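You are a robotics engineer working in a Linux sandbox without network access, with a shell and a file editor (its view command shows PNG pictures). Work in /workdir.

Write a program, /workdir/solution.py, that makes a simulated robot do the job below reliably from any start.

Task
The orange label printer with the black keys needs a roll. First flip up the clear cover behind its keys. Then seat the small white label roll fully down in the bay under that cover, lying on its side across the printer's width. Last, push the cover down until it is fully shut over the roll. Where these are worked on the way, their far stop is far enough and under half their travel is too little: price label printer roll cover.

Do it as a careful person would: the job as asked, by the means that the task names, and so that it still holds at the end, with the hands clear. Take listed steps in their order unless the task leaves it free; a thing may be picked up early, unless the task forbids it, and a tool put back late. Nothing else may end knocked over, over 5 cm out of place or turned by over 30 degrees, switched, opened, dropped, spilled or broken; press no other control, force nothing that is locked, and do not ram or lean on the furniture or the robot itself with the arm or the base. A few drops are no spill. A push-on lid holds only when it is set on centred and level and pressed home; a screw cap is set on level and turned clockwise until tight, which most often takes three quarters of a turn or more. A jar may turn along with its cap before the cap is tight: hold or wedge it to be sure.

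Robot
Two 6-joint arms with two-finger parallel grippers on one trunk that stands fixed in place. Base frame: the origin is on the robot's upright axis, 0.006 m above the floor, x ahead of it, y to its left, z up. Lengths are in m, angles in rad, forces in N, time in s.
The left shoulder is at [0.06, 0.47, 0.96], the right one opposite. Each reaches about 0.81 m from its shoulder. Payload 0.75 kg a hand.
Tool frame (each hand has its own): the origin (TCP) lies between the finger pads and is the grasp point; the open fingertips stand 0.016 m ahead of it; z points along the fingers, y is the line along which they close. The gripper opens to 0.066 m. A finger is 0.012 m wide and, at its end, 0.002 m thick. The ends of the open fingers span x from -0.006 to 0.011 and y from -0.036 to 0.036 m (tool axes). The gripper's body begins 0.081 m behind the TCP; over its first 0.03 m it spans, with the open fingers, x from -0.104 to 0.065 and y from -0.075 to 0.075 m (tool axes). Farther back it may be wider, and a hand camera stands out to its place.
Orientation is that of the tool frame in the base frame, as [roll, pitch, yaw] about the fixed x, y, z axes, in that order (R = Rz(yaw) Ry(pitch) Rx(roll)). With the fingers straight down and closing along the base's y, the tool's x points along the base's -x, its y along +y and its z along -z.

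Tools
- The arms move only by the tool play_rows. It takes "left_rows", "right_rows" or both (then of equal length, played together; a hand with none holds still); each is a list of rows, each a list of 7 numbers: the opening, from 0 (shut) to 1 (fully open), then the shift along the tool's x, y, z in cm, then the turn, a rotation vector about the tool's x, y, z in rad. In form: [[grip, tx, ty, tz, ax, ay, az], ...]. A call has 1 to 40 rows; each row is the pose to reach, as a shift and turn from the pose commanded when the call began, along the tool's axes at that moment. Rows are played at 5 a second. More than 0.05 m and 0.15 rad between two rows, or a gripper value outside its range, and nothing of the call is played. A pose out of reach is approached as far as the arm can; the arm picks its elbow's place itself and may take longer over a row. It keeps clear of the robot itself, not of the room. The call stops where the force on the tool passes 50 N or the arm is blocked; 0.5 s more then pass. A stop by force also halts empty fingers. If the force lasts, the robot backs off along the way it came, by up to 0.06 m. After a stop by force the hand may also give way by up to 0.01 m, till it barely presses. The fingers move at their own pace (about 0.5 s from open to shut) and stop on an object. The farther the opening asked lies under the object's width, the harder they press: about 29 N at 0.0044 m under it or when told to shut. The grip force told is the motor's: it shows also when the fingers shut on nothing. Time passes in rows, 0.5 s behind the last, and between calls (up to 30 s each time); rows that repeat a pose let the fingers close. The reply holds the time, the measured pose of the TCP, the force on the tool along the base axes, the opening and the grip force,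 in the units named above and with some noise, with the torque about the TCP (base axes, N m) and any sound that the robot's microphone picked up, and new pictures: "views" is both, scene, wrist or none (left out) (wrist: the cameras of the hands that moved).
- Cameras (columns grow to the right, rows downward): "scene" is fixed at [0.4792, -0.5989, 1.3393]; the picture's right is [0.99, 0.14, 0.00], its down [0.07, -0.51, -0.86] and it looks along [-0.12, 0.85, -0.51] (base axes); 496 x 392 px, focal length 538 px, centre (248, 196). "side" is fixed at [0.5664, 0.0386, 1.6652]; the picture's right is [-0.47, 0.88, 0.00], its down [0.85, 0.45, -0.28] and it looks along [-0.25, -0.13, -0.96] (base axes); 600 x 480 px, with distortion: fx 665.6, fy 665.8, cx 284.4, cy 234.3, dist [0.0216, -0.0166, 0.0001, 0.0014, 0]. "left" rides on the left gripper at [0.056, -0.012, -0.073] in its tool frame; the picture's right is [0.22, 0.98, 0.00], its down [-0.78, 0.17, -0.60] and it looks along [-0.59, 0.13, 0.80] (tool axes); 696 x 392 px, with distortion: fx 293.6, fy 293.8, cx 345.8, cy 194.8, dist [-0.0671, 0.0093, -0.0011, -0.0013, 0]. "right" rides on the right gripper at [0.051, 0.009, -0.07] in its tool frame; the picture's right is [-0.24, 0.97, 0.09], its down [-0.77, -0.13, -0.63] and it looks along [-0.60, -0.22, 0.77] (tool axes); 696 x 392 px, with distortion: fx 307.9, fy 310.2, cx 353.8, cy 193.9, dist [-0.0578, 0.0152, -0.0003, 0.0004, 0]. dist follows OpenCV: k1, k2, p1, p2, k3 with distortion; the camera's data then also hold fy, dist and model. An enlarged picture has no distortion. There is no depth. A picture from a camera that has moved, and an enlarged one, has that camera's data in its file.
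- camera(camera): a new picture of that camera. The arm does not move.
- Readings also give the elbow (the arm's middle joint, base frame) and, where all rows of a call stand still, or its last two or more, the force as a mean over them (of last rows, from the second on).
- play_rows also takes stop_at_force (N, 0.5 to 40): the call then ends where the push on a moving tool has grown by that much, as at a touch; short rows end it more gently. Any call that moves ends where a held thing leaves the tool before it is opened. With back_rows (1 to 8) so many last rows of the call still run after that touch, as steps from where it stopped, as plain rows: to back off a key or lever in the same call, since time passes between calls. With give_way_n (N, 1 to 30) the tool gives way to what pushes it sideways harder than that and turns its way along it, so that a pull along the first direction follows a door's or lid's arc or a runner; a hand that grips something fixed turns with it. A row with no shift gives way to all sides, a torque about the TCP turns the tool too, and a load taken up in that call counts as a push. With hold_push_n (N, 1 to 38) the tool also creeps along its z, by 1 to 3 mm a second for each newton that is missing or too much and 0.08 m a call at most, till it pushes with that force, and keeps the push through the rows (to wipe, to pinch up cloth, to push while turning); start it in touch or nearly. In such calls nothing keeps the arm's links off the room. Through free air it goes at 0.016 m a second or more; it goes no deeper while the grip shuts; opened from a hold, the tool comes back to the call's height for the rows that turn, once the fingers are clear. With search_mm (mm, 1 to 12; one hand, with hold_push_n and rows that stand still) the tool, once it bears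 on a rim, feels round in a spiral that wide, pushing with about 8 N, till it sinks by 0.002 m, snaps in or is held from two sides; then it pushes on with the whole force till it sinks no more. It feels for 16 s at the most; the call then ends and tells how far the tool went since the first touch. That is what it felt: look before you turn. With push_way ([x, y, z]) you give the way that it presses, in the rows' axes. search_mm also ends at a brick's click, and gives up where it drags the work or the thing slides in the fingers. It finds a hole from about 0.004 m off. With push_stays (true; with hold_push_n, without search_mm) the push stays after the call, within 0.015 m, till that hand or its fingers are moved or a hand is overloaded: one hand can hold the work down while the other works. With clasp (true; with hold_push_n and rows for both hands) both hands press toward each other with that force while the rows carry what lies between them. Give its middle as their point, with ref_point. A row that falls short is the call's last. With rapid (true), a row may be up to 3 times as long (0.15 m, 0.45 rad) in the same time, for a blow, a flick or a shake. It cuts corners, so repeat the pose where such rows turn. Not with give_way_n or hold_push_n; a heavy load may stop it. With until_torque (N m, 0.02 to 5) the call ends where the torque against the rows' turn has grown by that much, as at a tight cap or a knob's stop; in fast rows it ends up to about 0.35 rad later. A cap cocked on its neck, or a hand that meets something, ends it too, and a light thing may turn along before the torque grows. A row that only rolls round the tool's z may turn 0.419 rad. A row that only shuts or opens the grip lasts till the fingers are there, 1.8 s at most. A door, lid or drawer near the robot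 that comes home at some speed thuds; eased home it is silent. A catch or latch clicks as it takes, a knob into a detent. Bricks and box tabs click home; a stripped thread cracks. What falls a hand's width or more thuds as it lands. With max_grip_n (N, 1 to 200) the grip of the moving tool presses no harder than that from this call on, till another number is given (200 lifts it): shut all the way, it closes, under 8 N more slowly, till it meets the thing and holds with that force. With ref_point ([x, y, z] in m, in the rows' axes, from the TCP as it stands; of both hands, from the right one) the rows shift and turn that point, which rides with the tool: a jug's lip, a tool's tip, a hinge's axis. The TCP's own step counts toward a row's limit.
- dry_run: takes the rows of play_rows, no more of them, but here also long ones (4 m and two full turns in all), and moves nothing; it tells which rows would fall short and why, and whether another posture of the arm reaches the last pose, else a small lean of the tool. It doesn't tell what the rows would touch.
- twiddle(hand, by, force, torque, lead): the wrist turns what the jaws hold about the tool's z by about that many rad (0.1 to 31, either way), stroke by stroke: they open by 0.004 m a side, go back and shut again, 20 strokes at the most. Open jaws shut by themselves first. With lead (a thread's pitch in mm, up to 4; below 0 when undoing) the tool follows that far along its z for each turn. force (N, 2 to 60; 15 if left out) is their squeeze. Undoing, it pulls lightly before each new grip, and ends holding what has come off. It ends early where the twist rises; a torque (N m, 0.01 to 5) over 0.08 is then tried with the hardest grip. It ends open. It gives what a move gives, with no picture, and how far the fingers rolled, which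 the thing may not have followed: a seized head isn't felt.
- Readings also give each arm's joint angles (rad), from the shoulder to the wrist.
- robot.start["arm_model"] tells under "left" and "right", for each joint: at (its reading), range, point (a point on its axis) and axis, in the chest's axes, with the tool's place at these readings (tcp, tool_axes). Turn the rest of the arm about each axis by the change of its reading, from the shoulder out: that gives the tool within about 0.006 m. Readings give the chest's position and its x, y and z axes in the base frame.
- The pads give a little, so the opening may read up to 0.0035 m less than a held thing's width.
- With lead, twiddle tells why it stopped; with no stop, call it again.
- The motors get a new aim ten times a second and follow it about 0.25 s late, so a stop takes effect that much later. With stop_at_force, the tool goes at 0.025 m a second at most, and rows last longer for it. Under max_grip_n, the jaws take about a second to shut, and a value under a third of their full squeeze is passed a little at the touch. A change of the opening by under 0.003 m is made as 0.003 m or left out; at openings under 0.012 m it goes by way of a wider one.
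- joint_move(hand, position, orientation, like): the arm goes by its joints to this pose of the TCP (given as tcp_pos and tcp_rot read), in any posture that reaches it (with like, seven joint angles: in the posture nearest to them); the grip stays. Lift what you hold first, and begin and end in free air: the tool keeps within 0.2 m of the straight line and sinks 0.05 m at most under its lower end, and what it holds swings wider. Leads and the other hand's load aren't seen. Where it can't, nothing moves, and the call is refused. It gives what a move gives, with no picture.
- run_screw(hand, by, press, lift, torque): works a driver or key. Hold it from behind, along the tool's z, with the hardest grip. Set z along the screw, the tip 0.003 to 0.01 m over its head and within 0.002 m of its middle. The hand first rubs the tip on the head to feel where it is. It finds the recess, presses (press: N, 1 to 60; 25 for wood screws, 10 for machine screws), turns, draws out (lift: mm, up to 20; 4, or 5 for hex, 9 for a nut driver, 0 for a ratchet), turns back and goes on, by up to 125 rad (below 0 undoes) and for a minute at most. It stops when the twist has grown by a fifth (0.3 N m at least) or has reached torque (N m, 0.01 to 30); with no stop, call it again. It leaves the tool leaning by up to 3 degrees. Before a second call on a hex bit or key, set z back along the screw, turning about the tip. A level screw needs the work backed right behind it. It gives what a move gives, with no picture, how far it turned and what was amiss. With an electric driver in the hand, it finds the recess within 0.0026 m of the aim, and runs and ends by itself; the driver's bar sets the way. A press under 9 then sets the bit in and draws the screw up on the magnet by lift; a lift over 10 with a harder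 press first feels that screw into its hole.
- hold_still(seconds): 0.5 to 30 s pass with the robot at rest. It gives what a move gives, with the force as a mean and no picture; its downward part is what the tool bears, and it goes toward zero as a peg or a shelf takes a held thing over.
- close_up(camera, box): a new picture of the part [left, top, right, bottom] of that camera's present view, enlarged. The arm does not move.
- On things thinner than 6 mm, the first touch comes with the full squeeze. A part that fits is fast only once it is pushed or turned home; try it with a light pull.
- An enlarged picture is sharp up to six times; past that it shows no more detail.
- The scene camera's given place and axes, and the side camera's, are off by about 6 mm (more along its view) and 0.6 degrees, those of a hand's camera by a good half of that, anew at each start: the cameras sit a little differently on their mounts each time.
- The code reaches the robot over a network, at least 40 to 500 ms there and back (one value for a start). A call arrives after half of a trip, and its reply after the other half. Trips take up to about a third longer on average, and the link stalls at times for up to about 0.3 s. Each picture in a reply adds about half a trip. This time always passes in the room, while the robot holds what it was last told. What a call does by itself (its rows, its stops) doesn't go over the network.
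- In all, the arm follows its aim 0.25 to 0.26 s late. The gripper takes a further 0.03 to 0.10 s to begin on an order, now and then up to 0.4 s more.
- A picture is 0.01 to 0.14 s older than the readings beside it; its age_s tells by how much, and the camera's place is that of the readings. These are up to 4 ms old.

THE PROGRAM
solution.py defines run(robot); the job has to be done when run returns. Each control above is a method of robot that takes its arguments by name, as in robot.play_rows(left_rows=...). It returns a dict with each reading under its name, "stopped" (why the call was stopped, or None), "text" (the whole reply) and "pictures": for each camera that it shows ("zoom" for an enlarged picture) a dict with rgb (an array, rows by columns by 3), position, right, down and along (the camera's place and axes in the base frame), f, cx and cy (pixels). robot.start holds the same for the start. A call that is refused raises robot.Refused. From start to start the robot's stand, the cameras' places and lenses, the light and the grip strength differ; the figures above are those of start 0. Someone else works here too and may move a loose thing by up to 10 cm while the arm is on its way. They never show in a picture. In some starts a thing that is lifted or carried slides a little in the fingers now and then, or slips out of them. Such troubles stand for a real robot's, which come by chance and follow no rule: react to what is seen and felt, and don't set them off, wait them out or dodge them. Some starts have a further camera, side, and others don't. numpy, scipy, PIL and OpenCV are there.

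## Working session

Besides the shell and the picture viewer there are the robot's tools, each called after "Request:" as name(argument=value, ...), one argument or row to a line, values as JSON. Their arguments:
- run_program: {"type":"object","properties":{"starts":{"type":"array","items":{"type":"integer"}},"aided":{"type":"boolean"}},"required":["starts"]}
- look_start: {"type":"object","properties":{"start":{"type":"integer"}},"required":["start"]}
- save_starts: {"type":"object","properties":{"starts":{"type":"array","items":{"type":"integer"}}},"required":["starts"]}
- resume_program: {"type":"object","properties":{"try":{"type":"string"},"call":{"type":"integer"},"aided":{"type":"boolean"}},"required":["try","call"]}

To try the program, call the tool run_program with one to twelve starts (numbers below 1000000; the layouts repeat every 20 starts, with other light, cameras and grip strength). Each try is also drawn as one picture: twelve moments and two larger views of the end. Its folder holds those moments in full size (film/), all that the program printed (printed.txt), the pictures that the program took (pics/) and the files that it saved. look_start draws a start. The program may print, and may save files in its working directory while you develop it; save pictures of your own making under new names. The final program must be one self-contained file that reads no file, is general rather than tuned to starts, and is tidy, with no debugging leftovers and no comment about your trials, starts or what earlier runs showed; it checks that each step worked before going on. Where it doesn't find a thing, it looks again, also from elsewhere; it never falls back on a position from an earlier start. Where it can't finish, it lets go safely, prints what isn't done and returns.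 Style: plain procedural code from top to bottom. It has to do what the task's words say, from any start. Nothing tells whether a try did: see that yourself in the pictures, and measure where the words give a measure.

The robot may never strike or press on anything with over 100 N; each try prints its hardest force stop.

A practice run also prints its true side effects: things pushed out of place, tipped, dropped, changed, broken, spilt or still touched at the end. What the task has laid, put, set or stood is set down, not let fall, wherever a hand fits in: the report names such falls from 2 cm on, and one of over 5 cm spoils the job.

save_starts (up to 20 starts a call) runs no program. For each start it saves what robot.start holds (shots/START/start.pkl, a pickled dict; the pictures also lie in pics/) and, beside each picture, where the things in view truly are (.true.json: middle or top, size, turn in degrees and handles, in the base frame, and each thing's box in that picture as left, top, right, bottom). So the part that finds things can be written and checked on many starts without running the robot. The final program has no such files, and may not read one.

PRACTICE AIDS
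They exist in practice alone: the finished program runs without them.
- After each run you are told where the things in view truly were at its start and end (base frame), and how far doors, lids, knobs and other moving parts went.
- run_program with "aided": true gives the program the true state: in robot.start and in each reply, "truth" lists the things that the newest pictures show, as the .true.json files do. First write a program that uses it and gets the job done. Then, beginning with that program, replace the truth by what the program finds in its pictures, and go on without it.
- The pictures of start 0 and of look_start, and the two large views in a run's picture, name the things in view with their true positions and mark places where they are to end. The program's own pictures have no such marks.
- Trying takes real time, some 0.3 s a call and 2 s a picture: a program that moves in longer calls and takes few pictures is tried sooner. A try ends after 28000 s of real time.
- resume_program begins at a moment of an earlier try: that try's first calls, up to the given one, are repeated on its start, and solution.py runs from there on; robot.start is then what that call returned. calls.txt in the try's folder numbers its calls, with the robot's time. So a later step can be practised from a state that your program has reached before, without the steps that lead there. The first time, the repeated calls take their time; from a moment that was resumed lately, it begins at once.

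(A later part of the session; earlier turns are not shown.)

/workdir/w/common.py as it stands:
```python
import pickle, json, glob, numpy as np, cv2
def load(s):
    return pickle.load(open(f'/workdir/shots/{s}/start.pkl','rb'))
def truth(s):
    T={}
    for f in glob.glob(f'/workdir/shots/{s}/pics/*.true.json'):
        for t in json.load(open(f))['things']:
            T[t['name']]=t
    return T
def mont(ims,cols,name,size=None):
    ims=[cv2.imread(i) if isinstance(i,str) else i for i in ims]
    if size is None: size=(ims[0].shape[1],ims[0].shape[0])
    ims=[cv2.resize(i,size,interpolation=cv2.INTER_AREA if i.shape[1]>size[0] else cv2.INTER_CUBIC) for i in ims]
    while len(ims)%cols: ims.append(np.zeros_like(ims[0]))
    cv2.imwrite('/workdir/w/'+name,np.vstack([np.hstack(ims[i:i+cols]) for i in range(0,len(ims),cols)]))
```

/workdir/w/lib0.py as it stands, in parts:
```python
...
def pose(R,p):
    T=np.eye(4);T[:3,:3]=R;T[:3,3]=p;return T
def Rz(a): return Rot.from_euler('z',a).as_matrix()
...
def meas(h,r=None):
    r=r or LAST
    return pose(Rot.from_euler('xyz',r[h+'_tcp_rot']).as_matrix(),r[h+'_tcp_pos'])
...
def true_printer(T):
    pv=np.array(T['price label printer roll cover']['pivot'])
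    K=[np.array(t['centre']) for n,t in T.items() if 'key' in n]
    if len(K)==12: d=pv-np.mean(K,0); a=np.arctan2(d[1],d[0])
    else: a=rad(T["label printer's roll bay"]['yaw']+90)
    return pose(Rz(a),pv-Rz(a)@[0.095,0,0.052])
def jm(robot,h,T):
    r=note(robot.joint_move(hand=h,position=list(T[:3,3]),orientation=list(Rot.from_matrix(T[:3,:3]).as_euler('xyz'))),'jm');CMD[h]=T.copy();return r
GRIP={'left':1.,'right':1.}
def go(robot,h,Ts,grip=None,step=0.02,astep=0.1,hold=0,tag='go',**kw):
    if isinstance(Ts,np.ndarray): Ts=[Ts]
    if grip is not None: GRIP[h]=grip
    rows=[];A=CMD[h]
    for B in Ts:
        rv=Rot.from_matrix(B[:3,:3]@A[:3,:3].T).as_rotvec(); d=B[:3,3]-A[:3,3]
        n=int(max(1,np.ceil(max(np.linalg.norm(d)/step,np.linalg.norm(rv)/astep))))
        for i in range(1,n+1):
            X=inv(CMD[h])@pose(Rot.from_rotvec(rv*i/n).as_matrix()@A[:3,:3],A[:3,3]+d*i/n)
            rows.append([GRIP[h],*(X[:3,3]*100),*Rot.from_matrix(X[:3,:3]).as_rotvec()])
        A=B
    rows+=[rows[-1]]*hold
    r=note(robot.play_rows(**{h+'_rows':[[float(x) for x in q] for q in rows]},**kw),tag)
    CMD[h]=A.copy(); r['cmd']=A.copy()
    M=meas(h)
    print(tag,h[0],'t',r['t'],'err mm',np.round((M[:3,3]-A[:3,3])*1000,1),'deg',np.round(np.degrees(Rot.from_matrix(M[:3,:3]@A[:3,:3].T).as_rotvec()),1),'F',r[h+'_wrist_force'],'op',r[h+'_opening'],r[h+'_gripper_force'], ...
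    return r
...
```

View /workdir/w/a.png

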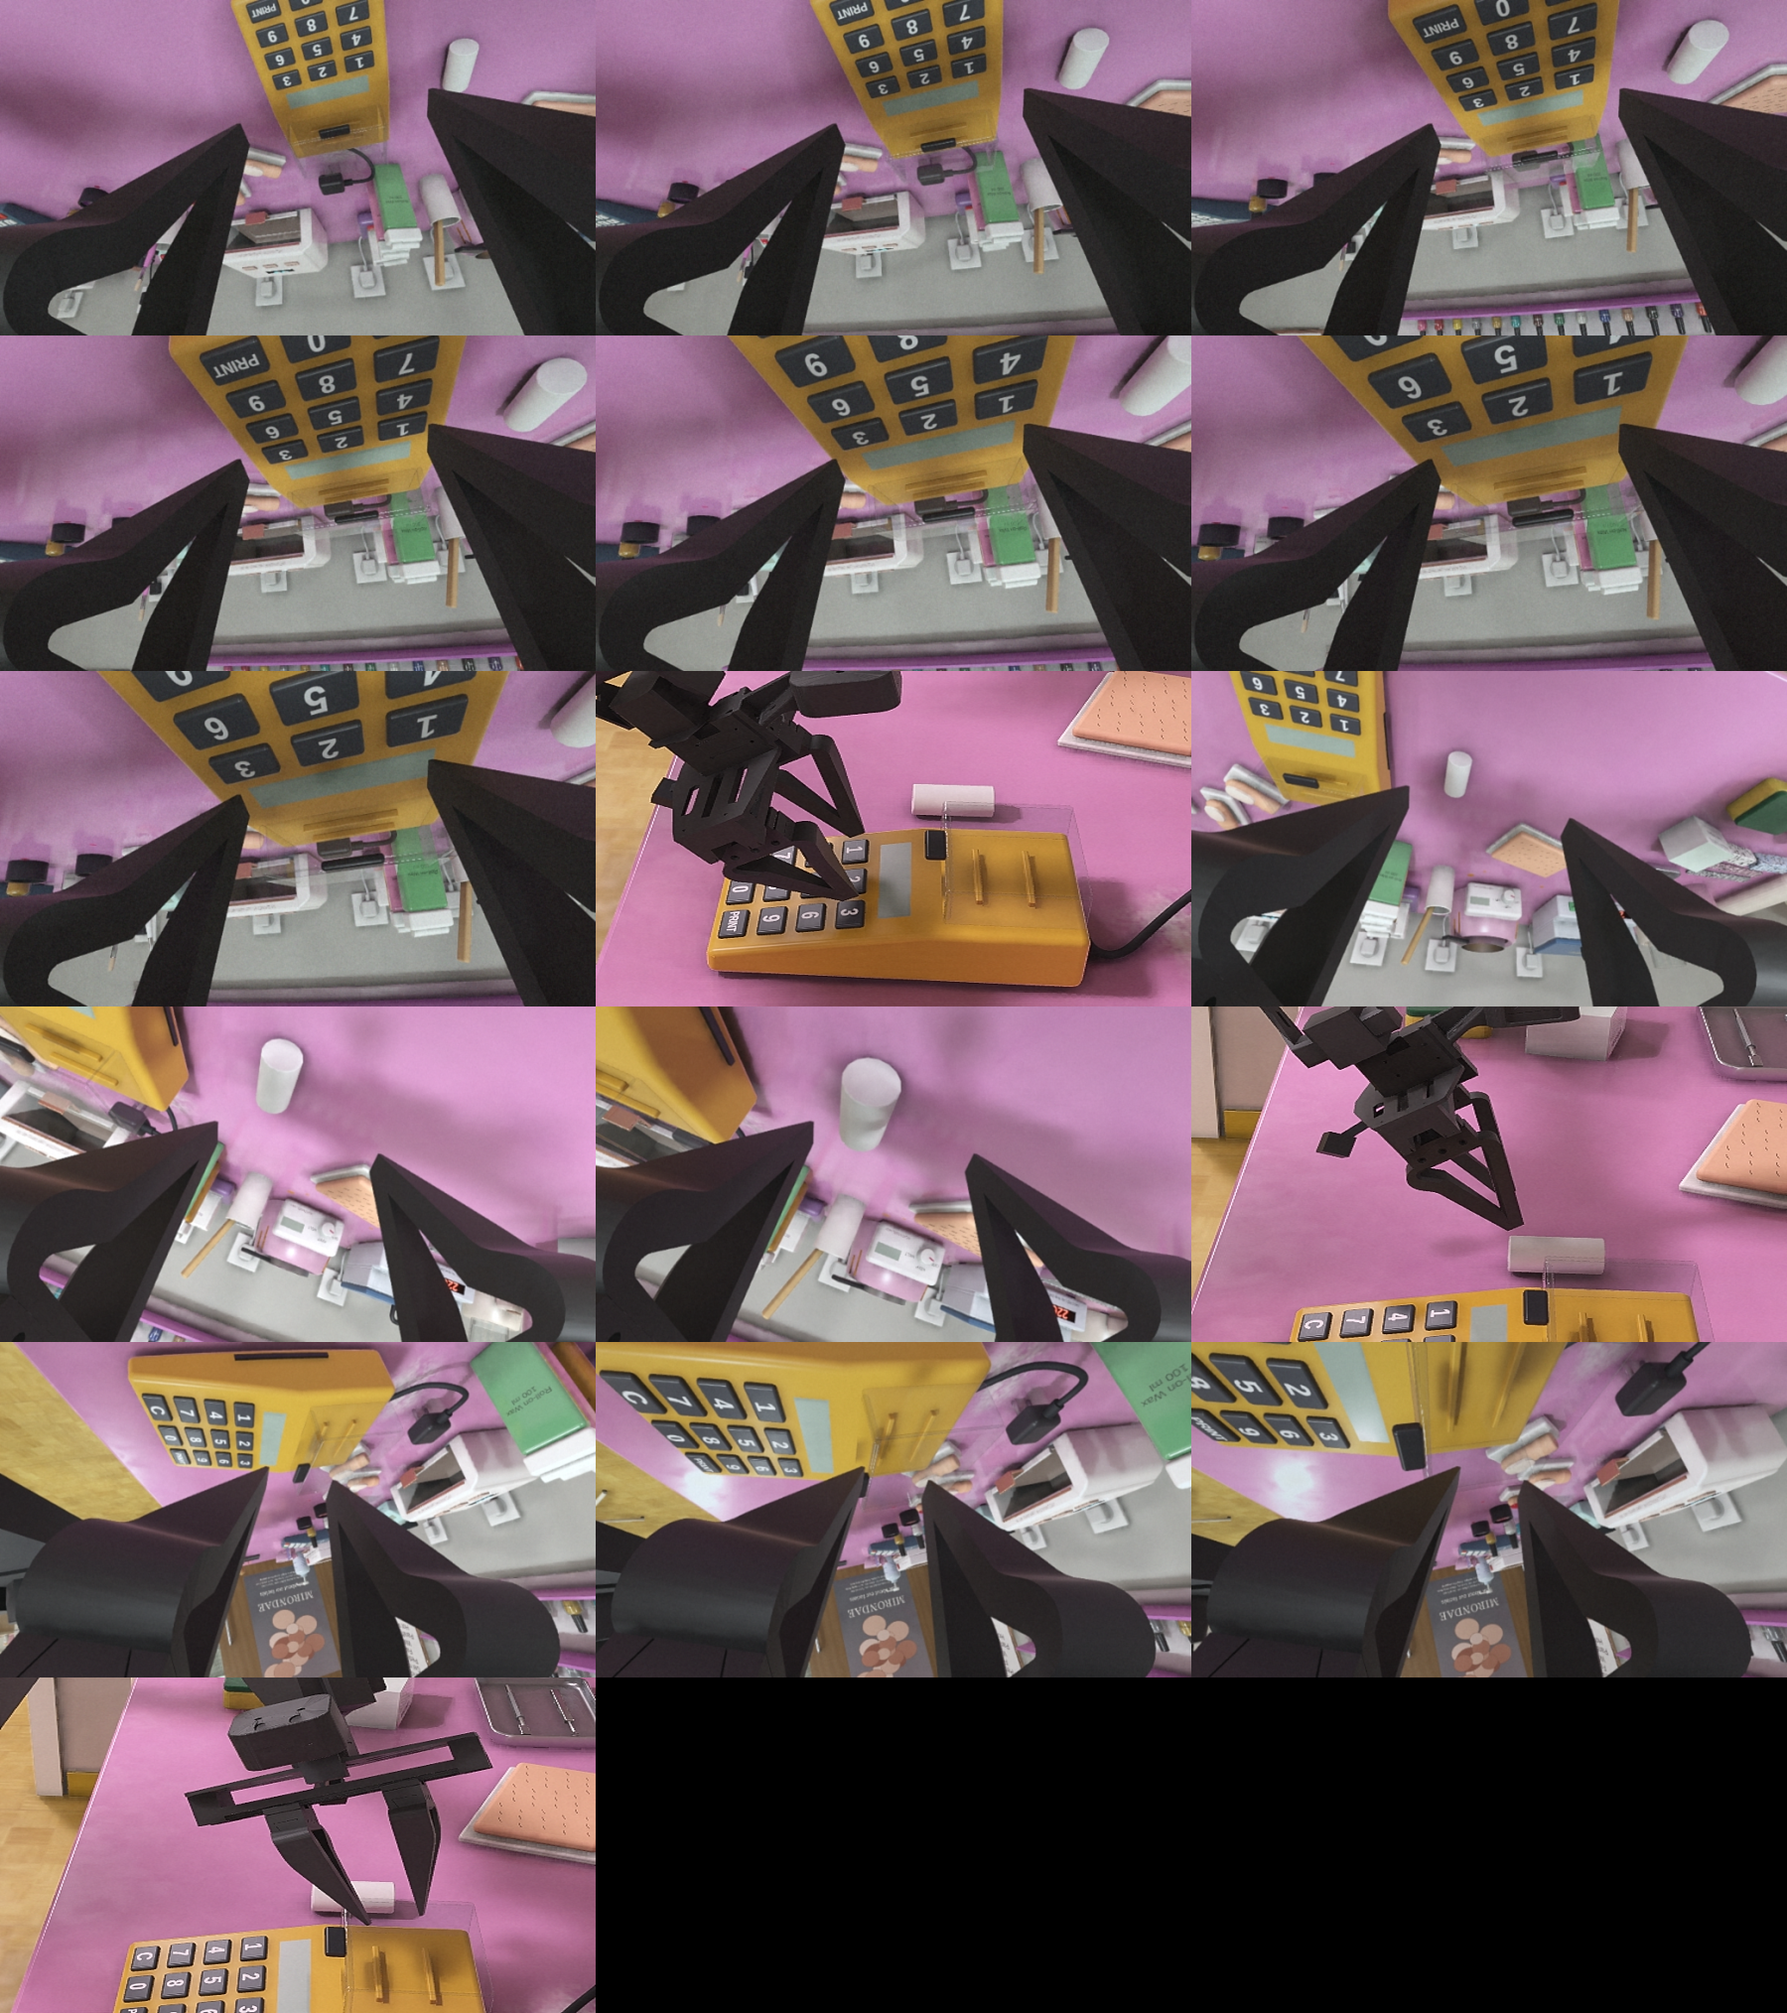

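```bash
cd /workdir/w && cat >> lib0.py <<'E'
J6=[0,1,3,4,5,6]
def fk(m,q,jac=False):
    R=np.eye(3);t=np.zeros(3);ax=[];pt=[]
    for k,j in enumerate(J6):
        a=np.array(m['axis'][j]);a=a/np.linalg.norm(a);p=np.array(m['point'][j])
        ax.append(R@a);pt.append(R@p+t)
        Q=cv2.Rodrigues(a*(q[k]-m['at'][j]))[0]
        t=R@(p-Q@p)+t;R=R@Q
    U,_,V=np.linalg.svd(np.array(m['tool_axes']).T)
    p=R@np.array(m['tcp'])+t
    T=pose(R@U@V,p+[0,0,0.96])
    if jac: return T,np.array([np.r_[np.cross(a,p-o),a] for a,o in zip(ax,pt)]).T
    return T
def ik(m,T,q):
    q=np.array(q,float)
    for i in range(50):
        A,J=fk(m,q,True)
        e=np.r_[T[:3,3]-A[:3,3],cv2.Rodrigues(T[:3,:3]@A[:3,:3].T)[0].ravel()]
        if np.abs(e).max()<1e-5: break
        dq=np.linalg.solve(J.T@J+1e-5*np.eye(6),J.T@e)
        q+=dq*min(1,0.3/np.abs(dq).max())
    return q
def qm(h,r=None): return np.array((r or LAST)[h+'_joint angles'])[J6]
E
sed -i "s/startswith(('t:','left_','right_','chest'))/startswith(('t:','left_','right_','chest','left joints','right joints'))/" lib0.py
python3 -c "
from lib0 import *
L=pickle.load(open('../runs/004_start0/log.pkl','rb'))
M=L[0][1]['arm_model'];h='right';prev={k:qm(k,L[0][1]) for k in M}
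for t,r in L:
    if t=='jm':
        prev={k:qm(k,r) for k in M}
    if 'cmd' in r:
        h=min(M,key=lambda k:np.linalg.norm(meas(k,r)[:3,3]-r['cmd'][:3,3]))
        q=qm(h,r);qc=ik(M[h],r['cmd'],q);T,J=fk(M[h],q,True)
        tau=J.T@np.r_[r[h+'_wrist_force'],r[h+'_wrist_torque']]
        print(h[0],t.ljust(8),'dq',np.round((q-prev[h])*1000).astype(int),'cmd-q',np.round((qc-q)*1000).astype(int),'tau',tau.round(2),'fk',((T[:3,3]-r[h+'_tcp_pos'])*1000).round(1));prev[h]=q
"

```

```text
r go       dq [  54   -3  211 -220 -230  213] cmd-q [  2 -16   2  -8  -6   2] tau [ 0.21 -1.74 -3.49 -0.59 -1.53  0.04] fk [-0.3  0.4  0.4]
r go       dq [  54   24  159 -295 -154  309] cmd-q [  5  -2   1 -14   0  10] tau [ 0.17 -2.62 -2.83 -0.68 -0.44  0.06] fk [-0.   0.2 -0.2]
r go       dq [-50  72 -28 -24 -49  -7] cmd-q [ -5  -1 -19  -5  -6  -4] tau [-1.27  0.14  4.37  0.99  2.92  0.11] fk [-0.4 -0.   0.1]
r go       dq [-55  56 -77  10 -21 -65] cmd-q [ -6  -3 -18   1  -6  -5] tau [-1.68  0.45  4.71  0.7   3.23 -0.04] fk [-0.3  0.3 -0.2]
r go       dq [-36  43 -58  12 -12 -43] cmd-q [ -5  -4 -15   2  -7  -5] tau [-1.42  0.36  4.53  0.67  3.18 -0.04] fk [0.  0.4 0.3]
r v0.002   dq [ 0  4 -9  6  0 -6] cmd-q [ -2  -3 -15  -2  -3  -1] tau [-1.93  0.32  4.9   0.68  3.13 -0.05] fk [-0.6  0.3  0.2]
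r v0.004   dq [  0   7 -10   1   0   0] cmd-q [  0  -6 -14   0   2  -3] tau [-2.27  0.71  5.14  0.71  3.06 -0.04] fk [-0.1  0.3  0.2]
r v0.006   dq [ 0  5 -9  2  4 -3] cmd-q [  3  -6 -14   0   2  -2] tau [-2.7   0.75  5.33  0.7   3.25 -0.02] fk [-0.1  0.4  0.1]
r v0.004   dq [ 0  0 -1  0  0  0] cmd-q [  0 -11  -4  -2  -2   0] tau [-1.24 -0.42  2.23  0.24  1.63 -0.01] fk [-0.   0.4  0.5]
r v0.002   dq [0 0 0 0 0 0] cmd-q [ -2 -15   5  -5  -7   2] tau [ 0.36 -1.92 -1.75 -0.33 -0.3   0.05] fk [-0.   0.4  0.5]
r v0       dq [ 0  0  8 -2 -4  2] cmd-q [ -5 -20   6  -5  -7   2] tau [ 1.09 -1.75 -3.5  -0.55 -1.46  0.06] fk [0.1 0.8 0.7]
r v-0.002  dq [-4  0  9 -1 -3  0] cmd-q [ -3 -25   6  -7  -8   4] tau [ 1.25 -1.03 -3.53 -0.48 -1.78  0.08] fk [ 0.1 -0.6 -0.1]
r v-0.004  dq [-1  0  9 -4 -4  3] cmd-q [ -4 -30   5  -5  -8   3] tau [ 2.18 -0.75 -3.96 -0.44 -2.27  0.04] fk [ 0.2 -0.2  0. ]
r v-0.002  dq [0 0 1 0 0 0] cmd-q [ -2 -25  -4  -3  -4   1] tau [-0.49  1.07  1.32  0.21  0.52 -0.02] fk [-0.1 -0.1  0.1]
r v0       dq [ 0  0 -1  0  0  0] cmd-q [  0 -20 -12   0   0  -1] tau [-1.81  1.86  4.59  0.69  2.19 -0.06] fk [-0.1 -0.1  0. ]
r w0.094   dq [ 0  0 -2  5  5 -9] cmd-q [  0 -27 -14   2   2  -2] tau [-0.49  2.84  4.19  0.87  1.37 -0.06] fk [0.1 0.2 0.4]
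r w0.098   dq [ 0  0 -4  7  7 -8] cmd-q [  0 -33 -14   1   2  -4] tau [-0.77  3.88  4.12  0.86  1.04 -0.02] fk [0.3 0.7 0.8]
r w0.102   dq [  0   0  -6   7   9 -11] cmd-q [  0 -39 -12   1   0  -2] tau [-0.5   4.43  3.85  0.83  0.64 -0.06] fk [0.2 0.1 0.4]
r w0.106   dq [ 0  0  0  6  7 -7] cmd-q [  0 -45 -16   2   0  -5] tau [-1.11  4.38  3.16  0.56  0.35 -0.07] fk [-0.2 -0.1  0.2]
r w0.102   dq [ 0  0 -2  0  0  2] cmd-q [  0 -39 -10  -5  -7   3] tau [-0.86  2.22  1.96  0.45  0.77  0.06] fk [-0.1  0.3  0.6]
r w0.098   dq [ 0  0  0 -6 -7  9] cmd-q [  0 -33  -6  -6  -7   3] tau [-0.09  1.81  1.7   0.51  0.68  0.06] fk [-0.1  0.5  0.3]
r w0.094   dq [ 0  0  0 -7 -7 10] cmd-q [  0 -27  -2  -5  -7   3] tau [-0.35  0.35  0.25  0.09  0.38  0.05] fk [0.1 0.3 0.4]
r go       dq [  31 -173 -166  494  442 -384] cmd-q [  4 -37 -23   1   9  -4] tau [-0.77  4.38  3.2   0.18  0.32  0.  ] fk [-0.2 -0.2  0.3]
l go       dq [-111   -1  438 -407 -726  443] cmd-q [ -4 -15   0 -10  -7   3] tau [ 0.46 -1.44 -2.81 -0.28 -0.81  0.1 ] fk [-0.6 -0.  -0.6]
l go       dq [-51 157 -84 -63 -80  35] cmd-q [ -2  -2 -16  -7  -5   4] tau [-1.02 -0.71  3.38  0.42  2.28  0.08] fk [ 0.   0.4 -0.5]
l go       dq [  12  -84 -160  241  227 -282] cmd-q [  4 -44 -18   0   6  -3] tau [-0.25  4.76  2.78  0.36  0.09 -0.05] fk [ 0.2  0.4 -0.6]
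l go       dq [  -80   -49    56   782  -258 -2372] cmd-q [ -4 -11 -13   9  -1 -13] tau [ 0.85  1.03  4.31 -0.14  2.03 -0.07] fk [-0.2 -0.2 -0.3]
l go       dq [  -2  234 -299  -26   59   31] cmd-q [  2  -1 -20   2  -1  -5] tau [ 0.05  1.36  5.36 -0.16  2.81  0.06] fk [ 0.5  0.8 -0.4]
l go       dq [  32  211 -382  -77  164  105] cmd-q [  1  -4 -20  -1   1  -4] tau [-0.01  1.46  5.52 -0.1   3.82  0.06] fk [-0.4  0.  -0. ]
```

```bash
cd /workdir/w && cat > vis0.py <<'E'
from lib0 import *
def cam_pose(pic):
    U,_,V=np.linalg.svd(np.array([pic['right'],pic['down'],pic['along']]).T)
    return pose(U@V,pic['position'])
def apply(T,X): return np.asarray(X)@T[:3,:3].T+T[:3,3]
def pixels(pic,X):
    z=np.maximum(X[...,2],1e-3)
    x,y=np.clip(X[...,0]/z,-1.9,1.9),np.clip(X[...,1]/z,-1.2,1.2)
    k1,k2,p1,p2,k3=pic.get('dist',(0,0,0,0,0))
    r2=x*x+y*y; g=1+r2*(k1+r2*(k2+r2*k3))
    return np.stack([pic['cx']-0.5+pic['f']*(x*g+2*p1*x*y+p2*(r2+2*x*x)),pic['cy']-0.5+pic.get('fy',pic['f'])*(y*g+p1*(r2+2*y*y)+2*p2*x*y)],-1)
def unit(v): return v/np.linalg.norm(v,axis=-1,keepdims=True)
def prism(profile,half,r,step,mid=0.,counts=None):
    """profile: ccw (u,w) polygon; returns point, dir, n1, n2"""
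    p=np.array(profile,float); d=unit(np.roll(p,-1,0)-p); n=np.c_[d[:,1],-d[:,0]]; m=np.roll(n,1,0)
    p=p-r*(n+m)/(1+(n*m).sum(1))[:,None]
    L=lambda a,v:np.array([a[0],v,a[1]])
    E=[]
    for i in range(len(p)):
        E.append((L(p[i],mid-half+r),L(p[i],mid+half-r),L(n[i],0),L(m[i],0)))
        for s in(-1,1): E.append((L(p[i],mid+s*(half-r)),L(p[(i+1)%len(p)],mid+s*(half-r)),L(n[i],0),np.array([0,s,0.])))
    out=[]
    for k,(a,b,n1,n2) in enumerate(E):
        c=counts[k] if counts else max(1,int(np.linalg.norm(b-a)/step))
        for t in (np.arange(c)+0.5)/c: out.append(np.r_[a+t*(b-a),unit(b-a),n1,n2,r])
    return np.array(out)
G0=dict(ka=0.007,kb=0.013,kt=0.0025,kd=0.0025,kr=0.001,d0=-0.009,d1=0.007,dv=0.04,dw=0.0,bf=-0.095,bb=0.095,bv=0.06,bh=0.05,bk=0.02,b0=0.022,br=0.003)
SL=np.arctan(0.235)
def model(g):
    out=[];e1=np.array([np.cos(SL),np.sin(SL)]);e2=np.array([-np.sin(SL),np.cos(SL)])
    for i in range(4):
        c=np.array([-0.083+0.02*i,0.0273+0.0047*i])
        for j in(-1,0,1):
            out.append(prism([c-g['ka']*e1-g['kd']*e2,c+g['ka']*e1-g['kd']*e2,c+g['ka']*e1+g['kt']*e2,c-g['ka']*e1+g['kt']*e2],g['kb'],g['kr'],0.004,0.034*j,[6,3,3,6,0,0]*2))
    s=lambda u:0.0445+0.235*u+g['dw']
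    out.append(prism([(g['d0'],s(g['d0'])-2e-4),(g['d1'],s(g['d1'])-2e-4),(g['d1'],s(g['d1'])),(g['d0'],s(g['d0']))],g['dv'],0,0.004,0,[20,4,4,20,0,0]*2))
    A=np.vstack(out)
    B=prism([(g['bf'],0),(g['bb'],0),(g['bb'],g['bh']),(g['bk'],g['bh']),(g['bf'],g['b0'])],g['bv'],g['br'],0.005,0,[22,36,36,22,8,8,22,14,14,22,22,22,22,3,3])
    return np.vstack([np.c_[A,np.ones(len(A))],np.c_[B,-np.ones(len(B))]])
def outline(E,eye):
    v=eye-E[:,:3]; 
    k=((v*E[:,6:9]).sum(1)>0)!=((v*E[:,9:12]).sum(1)>0)
    n=unit(np.cross(E[:,3:6],v)); n*=np.sign((n*(E[:,6:9]+E[:,9:12])).sum(1))[:,None]
    return (E[:,:3]+E[:,12:13]*n),n*E[:,13:14],E[:,3:6],k
def sample(img,uv):
    uv=uv.astype(np.float32)
    return cv2.remap(img,uv[...,0],uv[...,1],cv2.INTER_LINEAR,borderMode=cv2.BORDER_REPLICATE)
def inside(pic,uv,m=2):
    H,W=pic['rgb'].shape[:2]
    return (uv[...,0]>m)&(uv[...,0]<W-1-m)&(uv[...,1]>m)&(uv[...,1]<H-1-m)
def orange(pic):
    im=cv2.GaussianBlur(pic['rgb'].astype(np.float32),(0,0),0.7)
    r,g,b=im.transpose(2,0,1)
    lin=0.3*r+0.7*g-b
    return lin,np.clip((lin/(0.3*r+0.7*g+15)-0.3)/0.12,-1,1)
def normals2(pic,T,X,N,D):
    uv=pixels(pic,apply(T,X)); t=pixels(pic,apply(T,X+1e-4*D))-uv
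    n=np.c_[t[:,1],-t[:,0]]; n/=np.linalg.norm(n,axis=1)[:,None]+1e-12
    return uv,n*np.sign((n*(pixels(pic,apply(T,X+1e-4*N))-uv)).sum(1))[:,None]
def edges(img,uv,n,reach):
    s=np.arange(-reach-2,reach+3.)
    pr=sample(img,uv[:,None]+s[None,:,None]*n[:,None])
    g=pr[:,2:]-pr[:,:-2]; c=g[:,1:-1]
    peak=(c>=g[:,:-2])&(c>=g[:,2:])
    k=np.argmax(np.where(peak,c*(1-0.5*np.abs(s[2:-2])/reach),-1),1); i=np.arange(len(uv))
    a,b,c=g[i,k],g[i,k+1],g[i,k+2]
    return s[k+2]+np.clip(0.5*(a-c)/np.minimum(a-2*b+c,-1e-6),-1,1),b*peak[i,k]
def bump(T,x): return T@pose(cv2.Rodrigues(np.array(x[3:6]))[0],x[:3])
def refine(pic,lin,T,E,T0=None,reaches=(10,8,6,4,3,2,2)):
    T0=T if T0 is None else T0
    bias=0
    for reach in reaches:
        X,N,D,k=outline(E,inv(T)[:3,3]); idx=np.where(k)[0]
        uv,n=normals2(pic,T,X[k],N[k],D[k]); ok=inside(pic,uv)&(apply(T,X[k])[:,2]>0.02)
        if ok.sum()<30: return None
        idx,uv,n=idx[ok],uv[ok],n[ok]
        off,st=edges(lin,uv,n,reach); seen=len(idx)
        ok=st>max(8,0.3*np.percentile(st,80))
        if ok.sum()<30: return None
        idx,n,tg=idx[ok],n[ok],(uv+off[:,None]*n)[ok]; X=X[idx]
        for it in range(3):
            res=lambda T:((pixels(pic,apply(T,X))-tg)*n).sum(1)
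            r=res(T); J=np.array([(res(bump(T,d*1e-5))-r)/1e-5 for d in np.eye(6)]+[np.ones(len(r))]).T; r=r+bias
            w=1/(1+(r/(0.25*reach))**2)**2
            Dl=inv(T0)@T; dev=np.r_[Dl[:3,3],cv2.Rodrigues(Dl[:3,:3])[0].ravel(),bias]
            Wp=reach**2/np.array([.03,.03,.03,.08,.08,.15,.3])**2
            H=J.T@(w[:,None]*J)+np.diag(Wp)
            x=-np.linalg.solve(H,J.T@(w*r)+Wp*dev); T=bump(T,x); bias+=x[6]
    return dict(T=T,n=int((np.abs(r)<1).sum()),seen=seen,rms=np.sqrt((w*r*r).sum()/w.sum()),bias=bias,idx=idx,tg=tg,nn=n,r=r,H=H)
def spots():
    s=lambda u:min(0.05,0.0445+0.235*u)
    P=[]
    for i in range(4):
        u=-0.083+0.02*i
        for v in(-.034,0,.034):
            P+=[(u,v+d,s(u)+0.003,-1) for d in(-.008,0,.008)]+[(u+0.01,v+d,s(u+0.01)+0.002,0.7) for d in(-.006,.006)]
        P+=[(u+d,v,s(u+d)+0.002,1) for v in(-.053,-.017,.017,.053) for d in(0,.01)]
    P+=[(-0.001,v,s(0),-1) for v in np.linspace(-.034,.034,11)]
    P+=[(u,v,s(u),0.6) for u in(.015,.03,.05,.07,.085) for v in np.linspace(-.05,.05,6)]
    return np.array(P)
SP=spots()
def locate(pic,guess,E,yaws=(-.12,0,.12),scales=(.88,1,1.13),span=0.2,keep=3):
    lin,m=orange(pic); C=cam_pose(pic); T=inv(C)@guess
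    pix=pic['f']/np.linalg.norm(T[:3,3]); st=max(1,0.003*pix); 
    m=cv2.copyMakeBorder(cv2.GaussianBlur(m,(0,0),max(.5,0.001*pix))[1:-1,1:-1],1,1,1,1,cv2.BORDER_CONSTANT,value=0)
    k=min(30,int(span*pic['f']/st)); sh=np.stack(np.meshgrid(*[np.arange(-k,k+1)*st]*2),-1).reshape(-1,2)
    c=[]
    for y in yaws:
        for s in scales:
            A=T@pose(Rz(y),[0,0,0]); A[:3,3]*=s
            sc=sample(m,pixels(pic,apply(A,SP[:,:3]))[None]+sh[:,None])@SP[:,3]
            b=np.argmax(sc); p=A[:3,3]; q=p+np.r_[sh[b]/pic['f']*p[2],0]
            c.append((sc[b],pose(cv2.Rodrigues(np.cross(unit(p),unit(q)))[0],[0,0,0])@A))
    c.sort(key=lambda a:-a[0]); best=None
    rr=[max(2,int(x*pix)) for x in(.005,.004,.003,.002,.001,0,0)]
    for s,A in c[:keep]:
        f=refine(pic,lin,A,E,reaches=rr)
        if f and(best is None or f['n']>best['n']): best=f
    if best:
        best['P']=C@best['T']; best['score']=float(sample(m,pixels(pic,apply(best['T'],SP[:,:3]))[None])[0]@SP[:,3]/np.abs(SP[:,3]).sum())
    return best
def draw(pic,f,E,z=2):
    im=cv2.resize(pic['rgb'][:,:,::-1],None,fx=z,fy=z,interpolation=cv2.INTER_CUBIC)
    if f:
        X,N,D,k=outline(E,inv(f['T'])[:3,3])
        for p in pixels(pic,apply(f['T'],X[k])): cv2.circle(im,tuple(np.round((p+.5)*z-.5).astype(int).tolist()),1,(255,0,0),-1)
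    return im
def perr(A,B):
    D=inv(A)@B
    return np.round(D[:3,3]*1000,1),np.round(np.degrees(cv2.Rodrigues(D[:3,:3])[0].ravel()),1)
E
cat > t1.py <<'E'
from vis0 import *
from common import *
import os,time
E=model(G0); D=[]
S=sorted(int(s) for s in os.listdir('../shots'))
for s in S:
    d=load(s);P=true_printer(truth(s))
    for c,p in d['pictures'].items(): D.append((f'{s} {c}',p,P))
L=pickle.load(open('../runs/004_start0/log.pkl','rb'));P=true_printer(truth(0))
for t,r in L:
    if t.startswith(('snap','zoom')): D.append((t,list(r['pictures'].values())[0],P))
for s in(12,9):
    for r in pickle.load(open(f'../runs/002_start{s}/out.pkl','rb'))[:2]: D.append((f'z{s}',r['pictures']['zoom'],true_printer(truth(s))))
F=[];t0=time.time()
for i,(n,p,P) in enumerate(D):
    f=locate(p,P,E);F.append((n,p,P,f))
    if i<16 or i>=160: print(n,f and (f['n'],f['seen'],round(float(f['rms']),2),round(float(f['bias']),2),round(f['score'],2)),*(perr(P,f['P']) if f else ()))
print((time.time()-t0)/len(D))
pickle.dump(F,open('F.pkl','wb'))
E
python3 t1.py
```

```text
0 scene (325, 391, 0.2, -0.16, 0.67) [2.1 9.6 8.2] [-0.4  0.8  0.1]
0 right (321, 386, 0.18, -0.04, 0.96) [ 11.1 -23.4  -0.4] [-3.5 -0.5  0.4]
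0 left (123, 391, 0.15, -0.05, 0.42) [-22.3 -14.9  -0.6] [-1.6 -0.2 -1.4]
0 side (389, 391, 0.23, -0.22, 0.38) [ 6.  -2.7  1.3] [-1.5 -0.1  0.2]
1 scene (337, 391, 0.19, -0.15, 0.83) [-4.1 -1.1 -0.5] [0.5 1.  0.3]
1 right (233, 386, 0.17, 0.02, 0.64) [ 8.8  6.5 -2.9] [ 1.4 -1.7 -1.4]
1 left (119, 391, 0.22, 0.05, 0.39) [ 21.7   5.3 -13. ] [-2.3 -2.6  4.5]
1 side (166, 386, 0.19, -0.02, 0.39) [3.3 0.7 1. ] [-0.5  1.5 -0.3]
2 scene (327, 391, 0.2, -0.0, 0.87) [ 2.6 -6.8 -5. ] [1.7 0.7 0.3]
2 right (219, 391, 0.19, 0.02, 0.6) [16.7 13.5  5.7] [ 1.2 -3.  -0.6]
2 left (204, 391, 0.3, 0.01, 0.57) [23.5 11.4 -9.7] [ 1.8 -3.2  2.3]
2 side (380, 380, 0.15, -0.08, 0.58) [-3.  -3.5 -1.8] [-0.1  1.4 -0.3]
3 scene (324, 391, 0.19, -0.11, 0.9) [0.5 4.2 0.6] [-0.6  0.8  0.7]
3 right (240, 391, 0.18, 0.12, 0.58) [-10.6  14.9  -3.3] [ 3.6 -0.7 -2. ]
3 left (80, 391, 0.21, 0.01, 0.22) [-10.2   5.3 -21.8] [-0.8  1.6  2.6]
3 side (380, 380, 0.17, -0.15, 0.57) [-3.7  2.5 -5.6] [0.1 1.6 0.1]
snap right  (273, 317, 0.2, 0.02, 0.88) [  8.3 -15.1   2.4] [-3.3 -0.6  0.5]
snap right  (252, 309, 0.24, -0.0, 0.85) [  9.9 -10.4   4.5] [-3.2 -1.2  0.4]
snap right  (246, 330, 0.24, -0.02, 0.89) [11.7 -5.3  7.2] [-2.8 -1.8  0.6]
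snap right  (215, 326, 0.24, -0.08, 0.84) [10.1 -4.   6.1] [-3.  -1.7  0.7]
snap right  (154, 259, 0.23, -0.09, 0.7) [ 8.8 -4.3  4.5] [-3.1 -1.4  0.5]
snap right  (119, 224, 0.26, -0.01, 0.58) [ 8.2 -3.8  3.5] [-3.  -1.4  0.9]
snap right  (119, 227, 0.23, -0.06, 0.59) [ 7.4 -3.9  3.4] [-3.2 -1.3  0.4]
zoom scene  (214, 391, 0.24, -0.01, 0.5) [2.3 7.9 9.6] [-0.1  0.7  0.1]
snap left  (135, 252, 0.24, -0.01, 0.65) [ -3.7 -15.    0.7] [-2.8 -0.6 -3.1]
snap left  (41, 65, 0.12, -0.0, 0.17) [ 11.1 -27.9  -7.9] [-1.3  0.1 -4.5]
snap left  None
zoom scene  (116, 143, 0.21, -0.04, 0.27) [2.3 7.7 9.1] [1.1 0.4 0.1]
snap left  (230, 391, 0.21, -0.14, 0.78) [ 6.8 -6.6  4.5] [-0.5 -2.6 -0.3]
snap left  (191, 343, 0.27, -0.13, 0.74) [ 5.2 -5.5  2.9] [-1.  -2.1 -0.6]
snap left  (126, 201, 0.27, -0.08, 0.48) [ 4.8 -6.2  1. ] [-1.2 -1.7 -0.9]
zoom scene  (219, 272, 0.21, -0.08, 0.55) [2.4 7.5 9.3] [1.1 0.4 0.1]
z12 (79, 109, 0.23, 0.05, 0.32) [-6.5 -5.2 -1.1] [0.8 1.2 0.4]
z12 (79, 111, 0.21, 0.04, 0.31) [-1.2 -2.2 -6.5] [ 0.1  0.2 -0.1]
z9 (126, 260, 0.25, -0.01, 0.63) [-13.1   5.3   0.1] [-0.1 -0.3  0.2]
z9 (62, 106, 0.11, 0.02, 0.29) [-4.  -6.7 -2.7] [-0.2  0.   0.6]
0.095057831870185
```

```bash
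cd /workdir/w && cat > t2.py <<'E'
from vis0 import *
from common import *
F=[x for x in pickle.load(open('F.pkl','rb')) if x[3] and x[3]['n']>60 and np.abs(perr(x[2],x[3]['P'])[1]).max()<7 and (x[3]['n']>200 or x[0][0] in 'zs')]
print(len(F))
g=dict(G0);keys=list(g)
LIN=[orange(x[1])[0] for x in F]
for it,rr in enumerate([(8,6),(6,5),(4,4),(3,3),(2,2),(2,2)]):
    E=model(g);Es=[model({**g,k:g[k]+1e-5}) for k in keys]
    H=np.eye(len(keys))/0.002**2;b=np.zeros(len(keys));tot=[0,0]
    for i,(n,p,P,f) in enumerate(F):
        f=refine(p,LIN[i],f['T'],E,reaches=rr);F[i]=(n,p,P,f);T=f['T'];eye=inv(T)[:3,3];f['P']=cam_pose(p)@T
        res=lambda T,E:((pixels(p,apply(T,outline(E[f['idx']],eye)[0]))-f['tg'])*f['nn']).sum(1)
        r=res(T,E);A=np.array([(res(bump(T,d*1e-5),E)-r)/1e-5 for d in np.eye(6)]).T;B=np.array([(res(T,e)-r)/1e-5 for e in Es]).T
        w=1/(1+(r/(0.3*rr[-1]))**2);A*=w[:,None];B*=w[:,None];r=r*w
        Q=np.linalg.qr(A)[0];B-=Q@(Q.T@B);H+=B.T@B;b+=B.T@r;tot[0]+=f['n'];tot[1]+=f['seen']
    x=-np.linalg.solve(H,b);g={k:g[k]+d for k,d in zip(keys,x)}
    print(tot,np.mean([x[3]['rms'] for x in F]))
print({k:round(float(v),4) for k,v in g.items()})
for c in('scene','side','left','right'):
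    e=np.array([np.r_[perr(P,f['P'])] for n,p,P,f in F if n.endswith(c)]);print(c,len(e),e.mean(0).round(1),e.std(0).round(1),np.abs(e).max(0))
pickle.dump((g,F),open('F2.pkl','wb'))
E=model(g)
tab=prism([(0.011,0.078),(0.023,0.078),(0.023,0.083),(0.011,0.083)],0.015,0.001,0.001)
ribs=[prism([(u,0.05),(u+.003,0.05),(u+.003,0.055),(u,0.055)],0.03,0.0005,0.002) for u in(0.036,0.071)]
cov=prism([(0.023,0.052),(0.095,0.052),(0.095,0.085),(0.023,0.085)],0.054,0.0005,0.003)
X=np.vstack([tab,cov]+ribs);E=np.vstack([E,np.c_[X,np.ones(len(X))]])
mont([draw(p,f,E) for n,p,P,f in F if n in('z12','z9')],2,'a.png',(900,720))
E
python3 t2.py
```

```text
151
[44447, 55956] 0.4508065960489052
[49819, 55949] 0.22681896650206723
[49855, 55945] 0.197496902486175
[49810, 55942] 0.1722382055116864
[49660, 55938] 0.14083031575274294
[49595, 55939] 0.1395632434243899
{'ka': 0.0073, 'kb': 0.0129, 'kt': -0.0017, 'kd': 0.0053, 'kr': 0.002, 'd0': -0.0083, 'd1': 0.0083, 'dv': 0.04, 'dw': -0.0015, 'bf': -0.0939, 'bb': 0.0953, 'bv': 0.0597, 'bh': 0.0461, 'bk': 0.0162, 'b0': 0.0208, 'br': 0.0055}
scene 37 [-0.9 -1.4  2.3 -0.   0.1 -0.1] [6.9 5.9 6.6 0.4 0.5 0.4] [12.6 13.1 16.1  1.2  1.1  0.8]
side 39 [-1.9 -0.2  3.9 -0.   0.5 -0.1] [4.  3.4 4.4 0.5 0.5 0.2] [10.4  8.3 12.6  2.1  1.7  0.6]
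left 25 [-0.5  4.2  0.7 -0.1  0.1  0. ] [15.7 12.9  7.3  1.3  2.7  2.1] [33.5 33.8 16.1  2.5  5.8  5.3]
right 32 [-0.9 -1.1  3.   0.3 -0.1 -0.8] [ 9.7 10.7  4.2  1.9  1.8  1.1] [21.4 24.  12.4  4.1  4.2  2.8]
```

View /workdir/w/a.png

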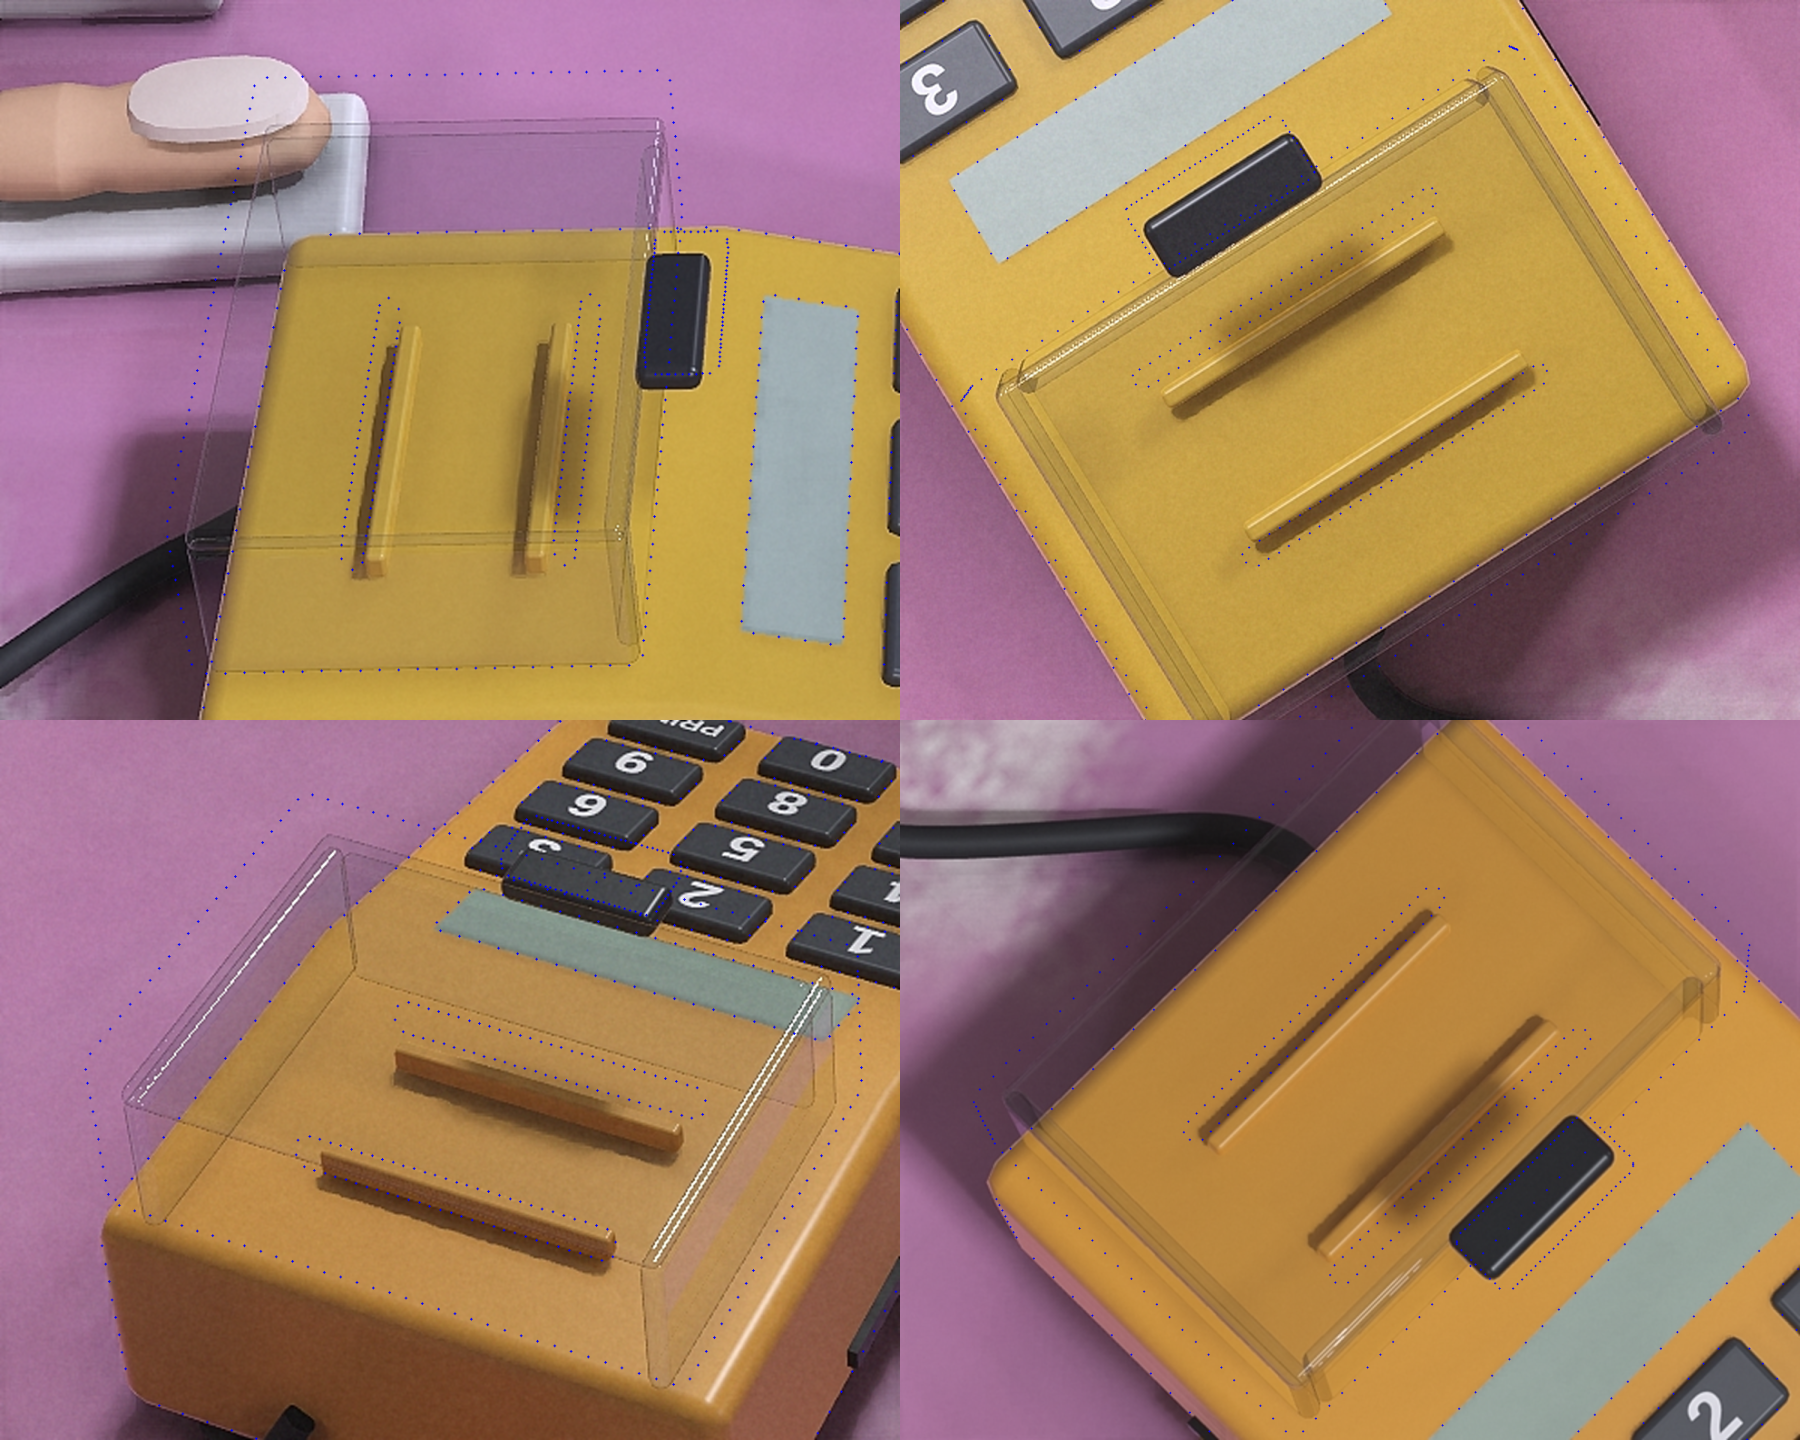

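```bash
cd /workdir/w && python3 - <<'E'
s=open('vis0.py').read()
s=s.replace("[(g['bf'],0),(g['bb'],0),","[(g['bf'],g['bz']),(g['bb'],g['bz']),").replace("br=0.003)","br=0.005,bz=0.004)")
open('vis0.py','w').write(s)
s=open('t2.py').read()
s=s.replace("keys=list(g)","keys=[k for k in g if k not in('bh',)]")
s=s[:s.index("tab=prism")]+'''
Z=[(p,f) for n,p,P,f in F if n in('z12','z9')]
def tri(obs):
    A=np.zeros((3,3));b=np.zeros(3)
    for x,y in obs:
        k=int(x//900+2*(y//720));p,f=Z[k];H,W=p['rgb'].shape[:2]
        u,v=(x%900+.5)*W/900,(y%720+.5)*H/720;T=inv(f['T'])
        d=unit(T[:3,:3]@[(u-p['cx'])/p['f'],(v-p['cy'])/p['f'],1]);M=np.eye(3)-np.outer(d,d);A+=M;b+=M@T[:3,3]
    return np.linalg.solve(A,b)
for n,o in dict(cov_front_top_L=[(622,533),(1497,68),(828,975),(1305,1385)],cov_front_top_R=[(660,119),(997,378),(333,836),(1712,960)],cov_rear_top_L=[(187,543),(1724,420),(660,1268),(1005,1095)],cov_front_bot_L=[(638,660),(834,1106),(1315,1415)],cov_rear_bot_L=[(212,672),(665,1385)],
   tab_front_top_L=[(702,374),(1290,132),(672,897),(1492,1276)],tab_rear_top_L=[(641,374),(1324,184),(657,919),(1447,1230)],tab_front_top_R=[(711,254),(1141,222),(518,862),(1614,1156)],tab_rear_bot_L=[(641,388),(656,935)],
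   rib1_top_L=[(540,559),(1437,222),(678,1133),(1327,1248)],rib1_top_R=[(564,325),(1166,395),(398,1048),(1552,1027)],rib2_top_L=[(376,559),(1521,355),(611,1237),(1217,1143)],rib2_bot_L_rear=[(367,574),(607,1260)]).items(): print(n,tri(o))
'''
open('t2.py','w').write(s)
E
python3 t2.py
```

```text
151
[45995, 55957] 0.4134733215565538Traceback (most recent call last):
  File "/workdir/w/t2.py", line 8, in <module>
    E=model(g);Es=[model({**g,k:g[k]+1e-5}) for k in keys]
  File "/workdir/w/vis0.py", line 38, in model
    B=prism([(g['bf'],g['bz']),(g['bb'],g['bz']),(g['bb'],g['bh']),(g['bk'],g['bh']),(g['bf'],g['b0'])],g['bv'],g['br'],0.005,0,[22,36,36,22,8,8,22,14,14,22,22,22,22,3,3])
                                                          ~^^^^^^
KeyError: 'bh'
```

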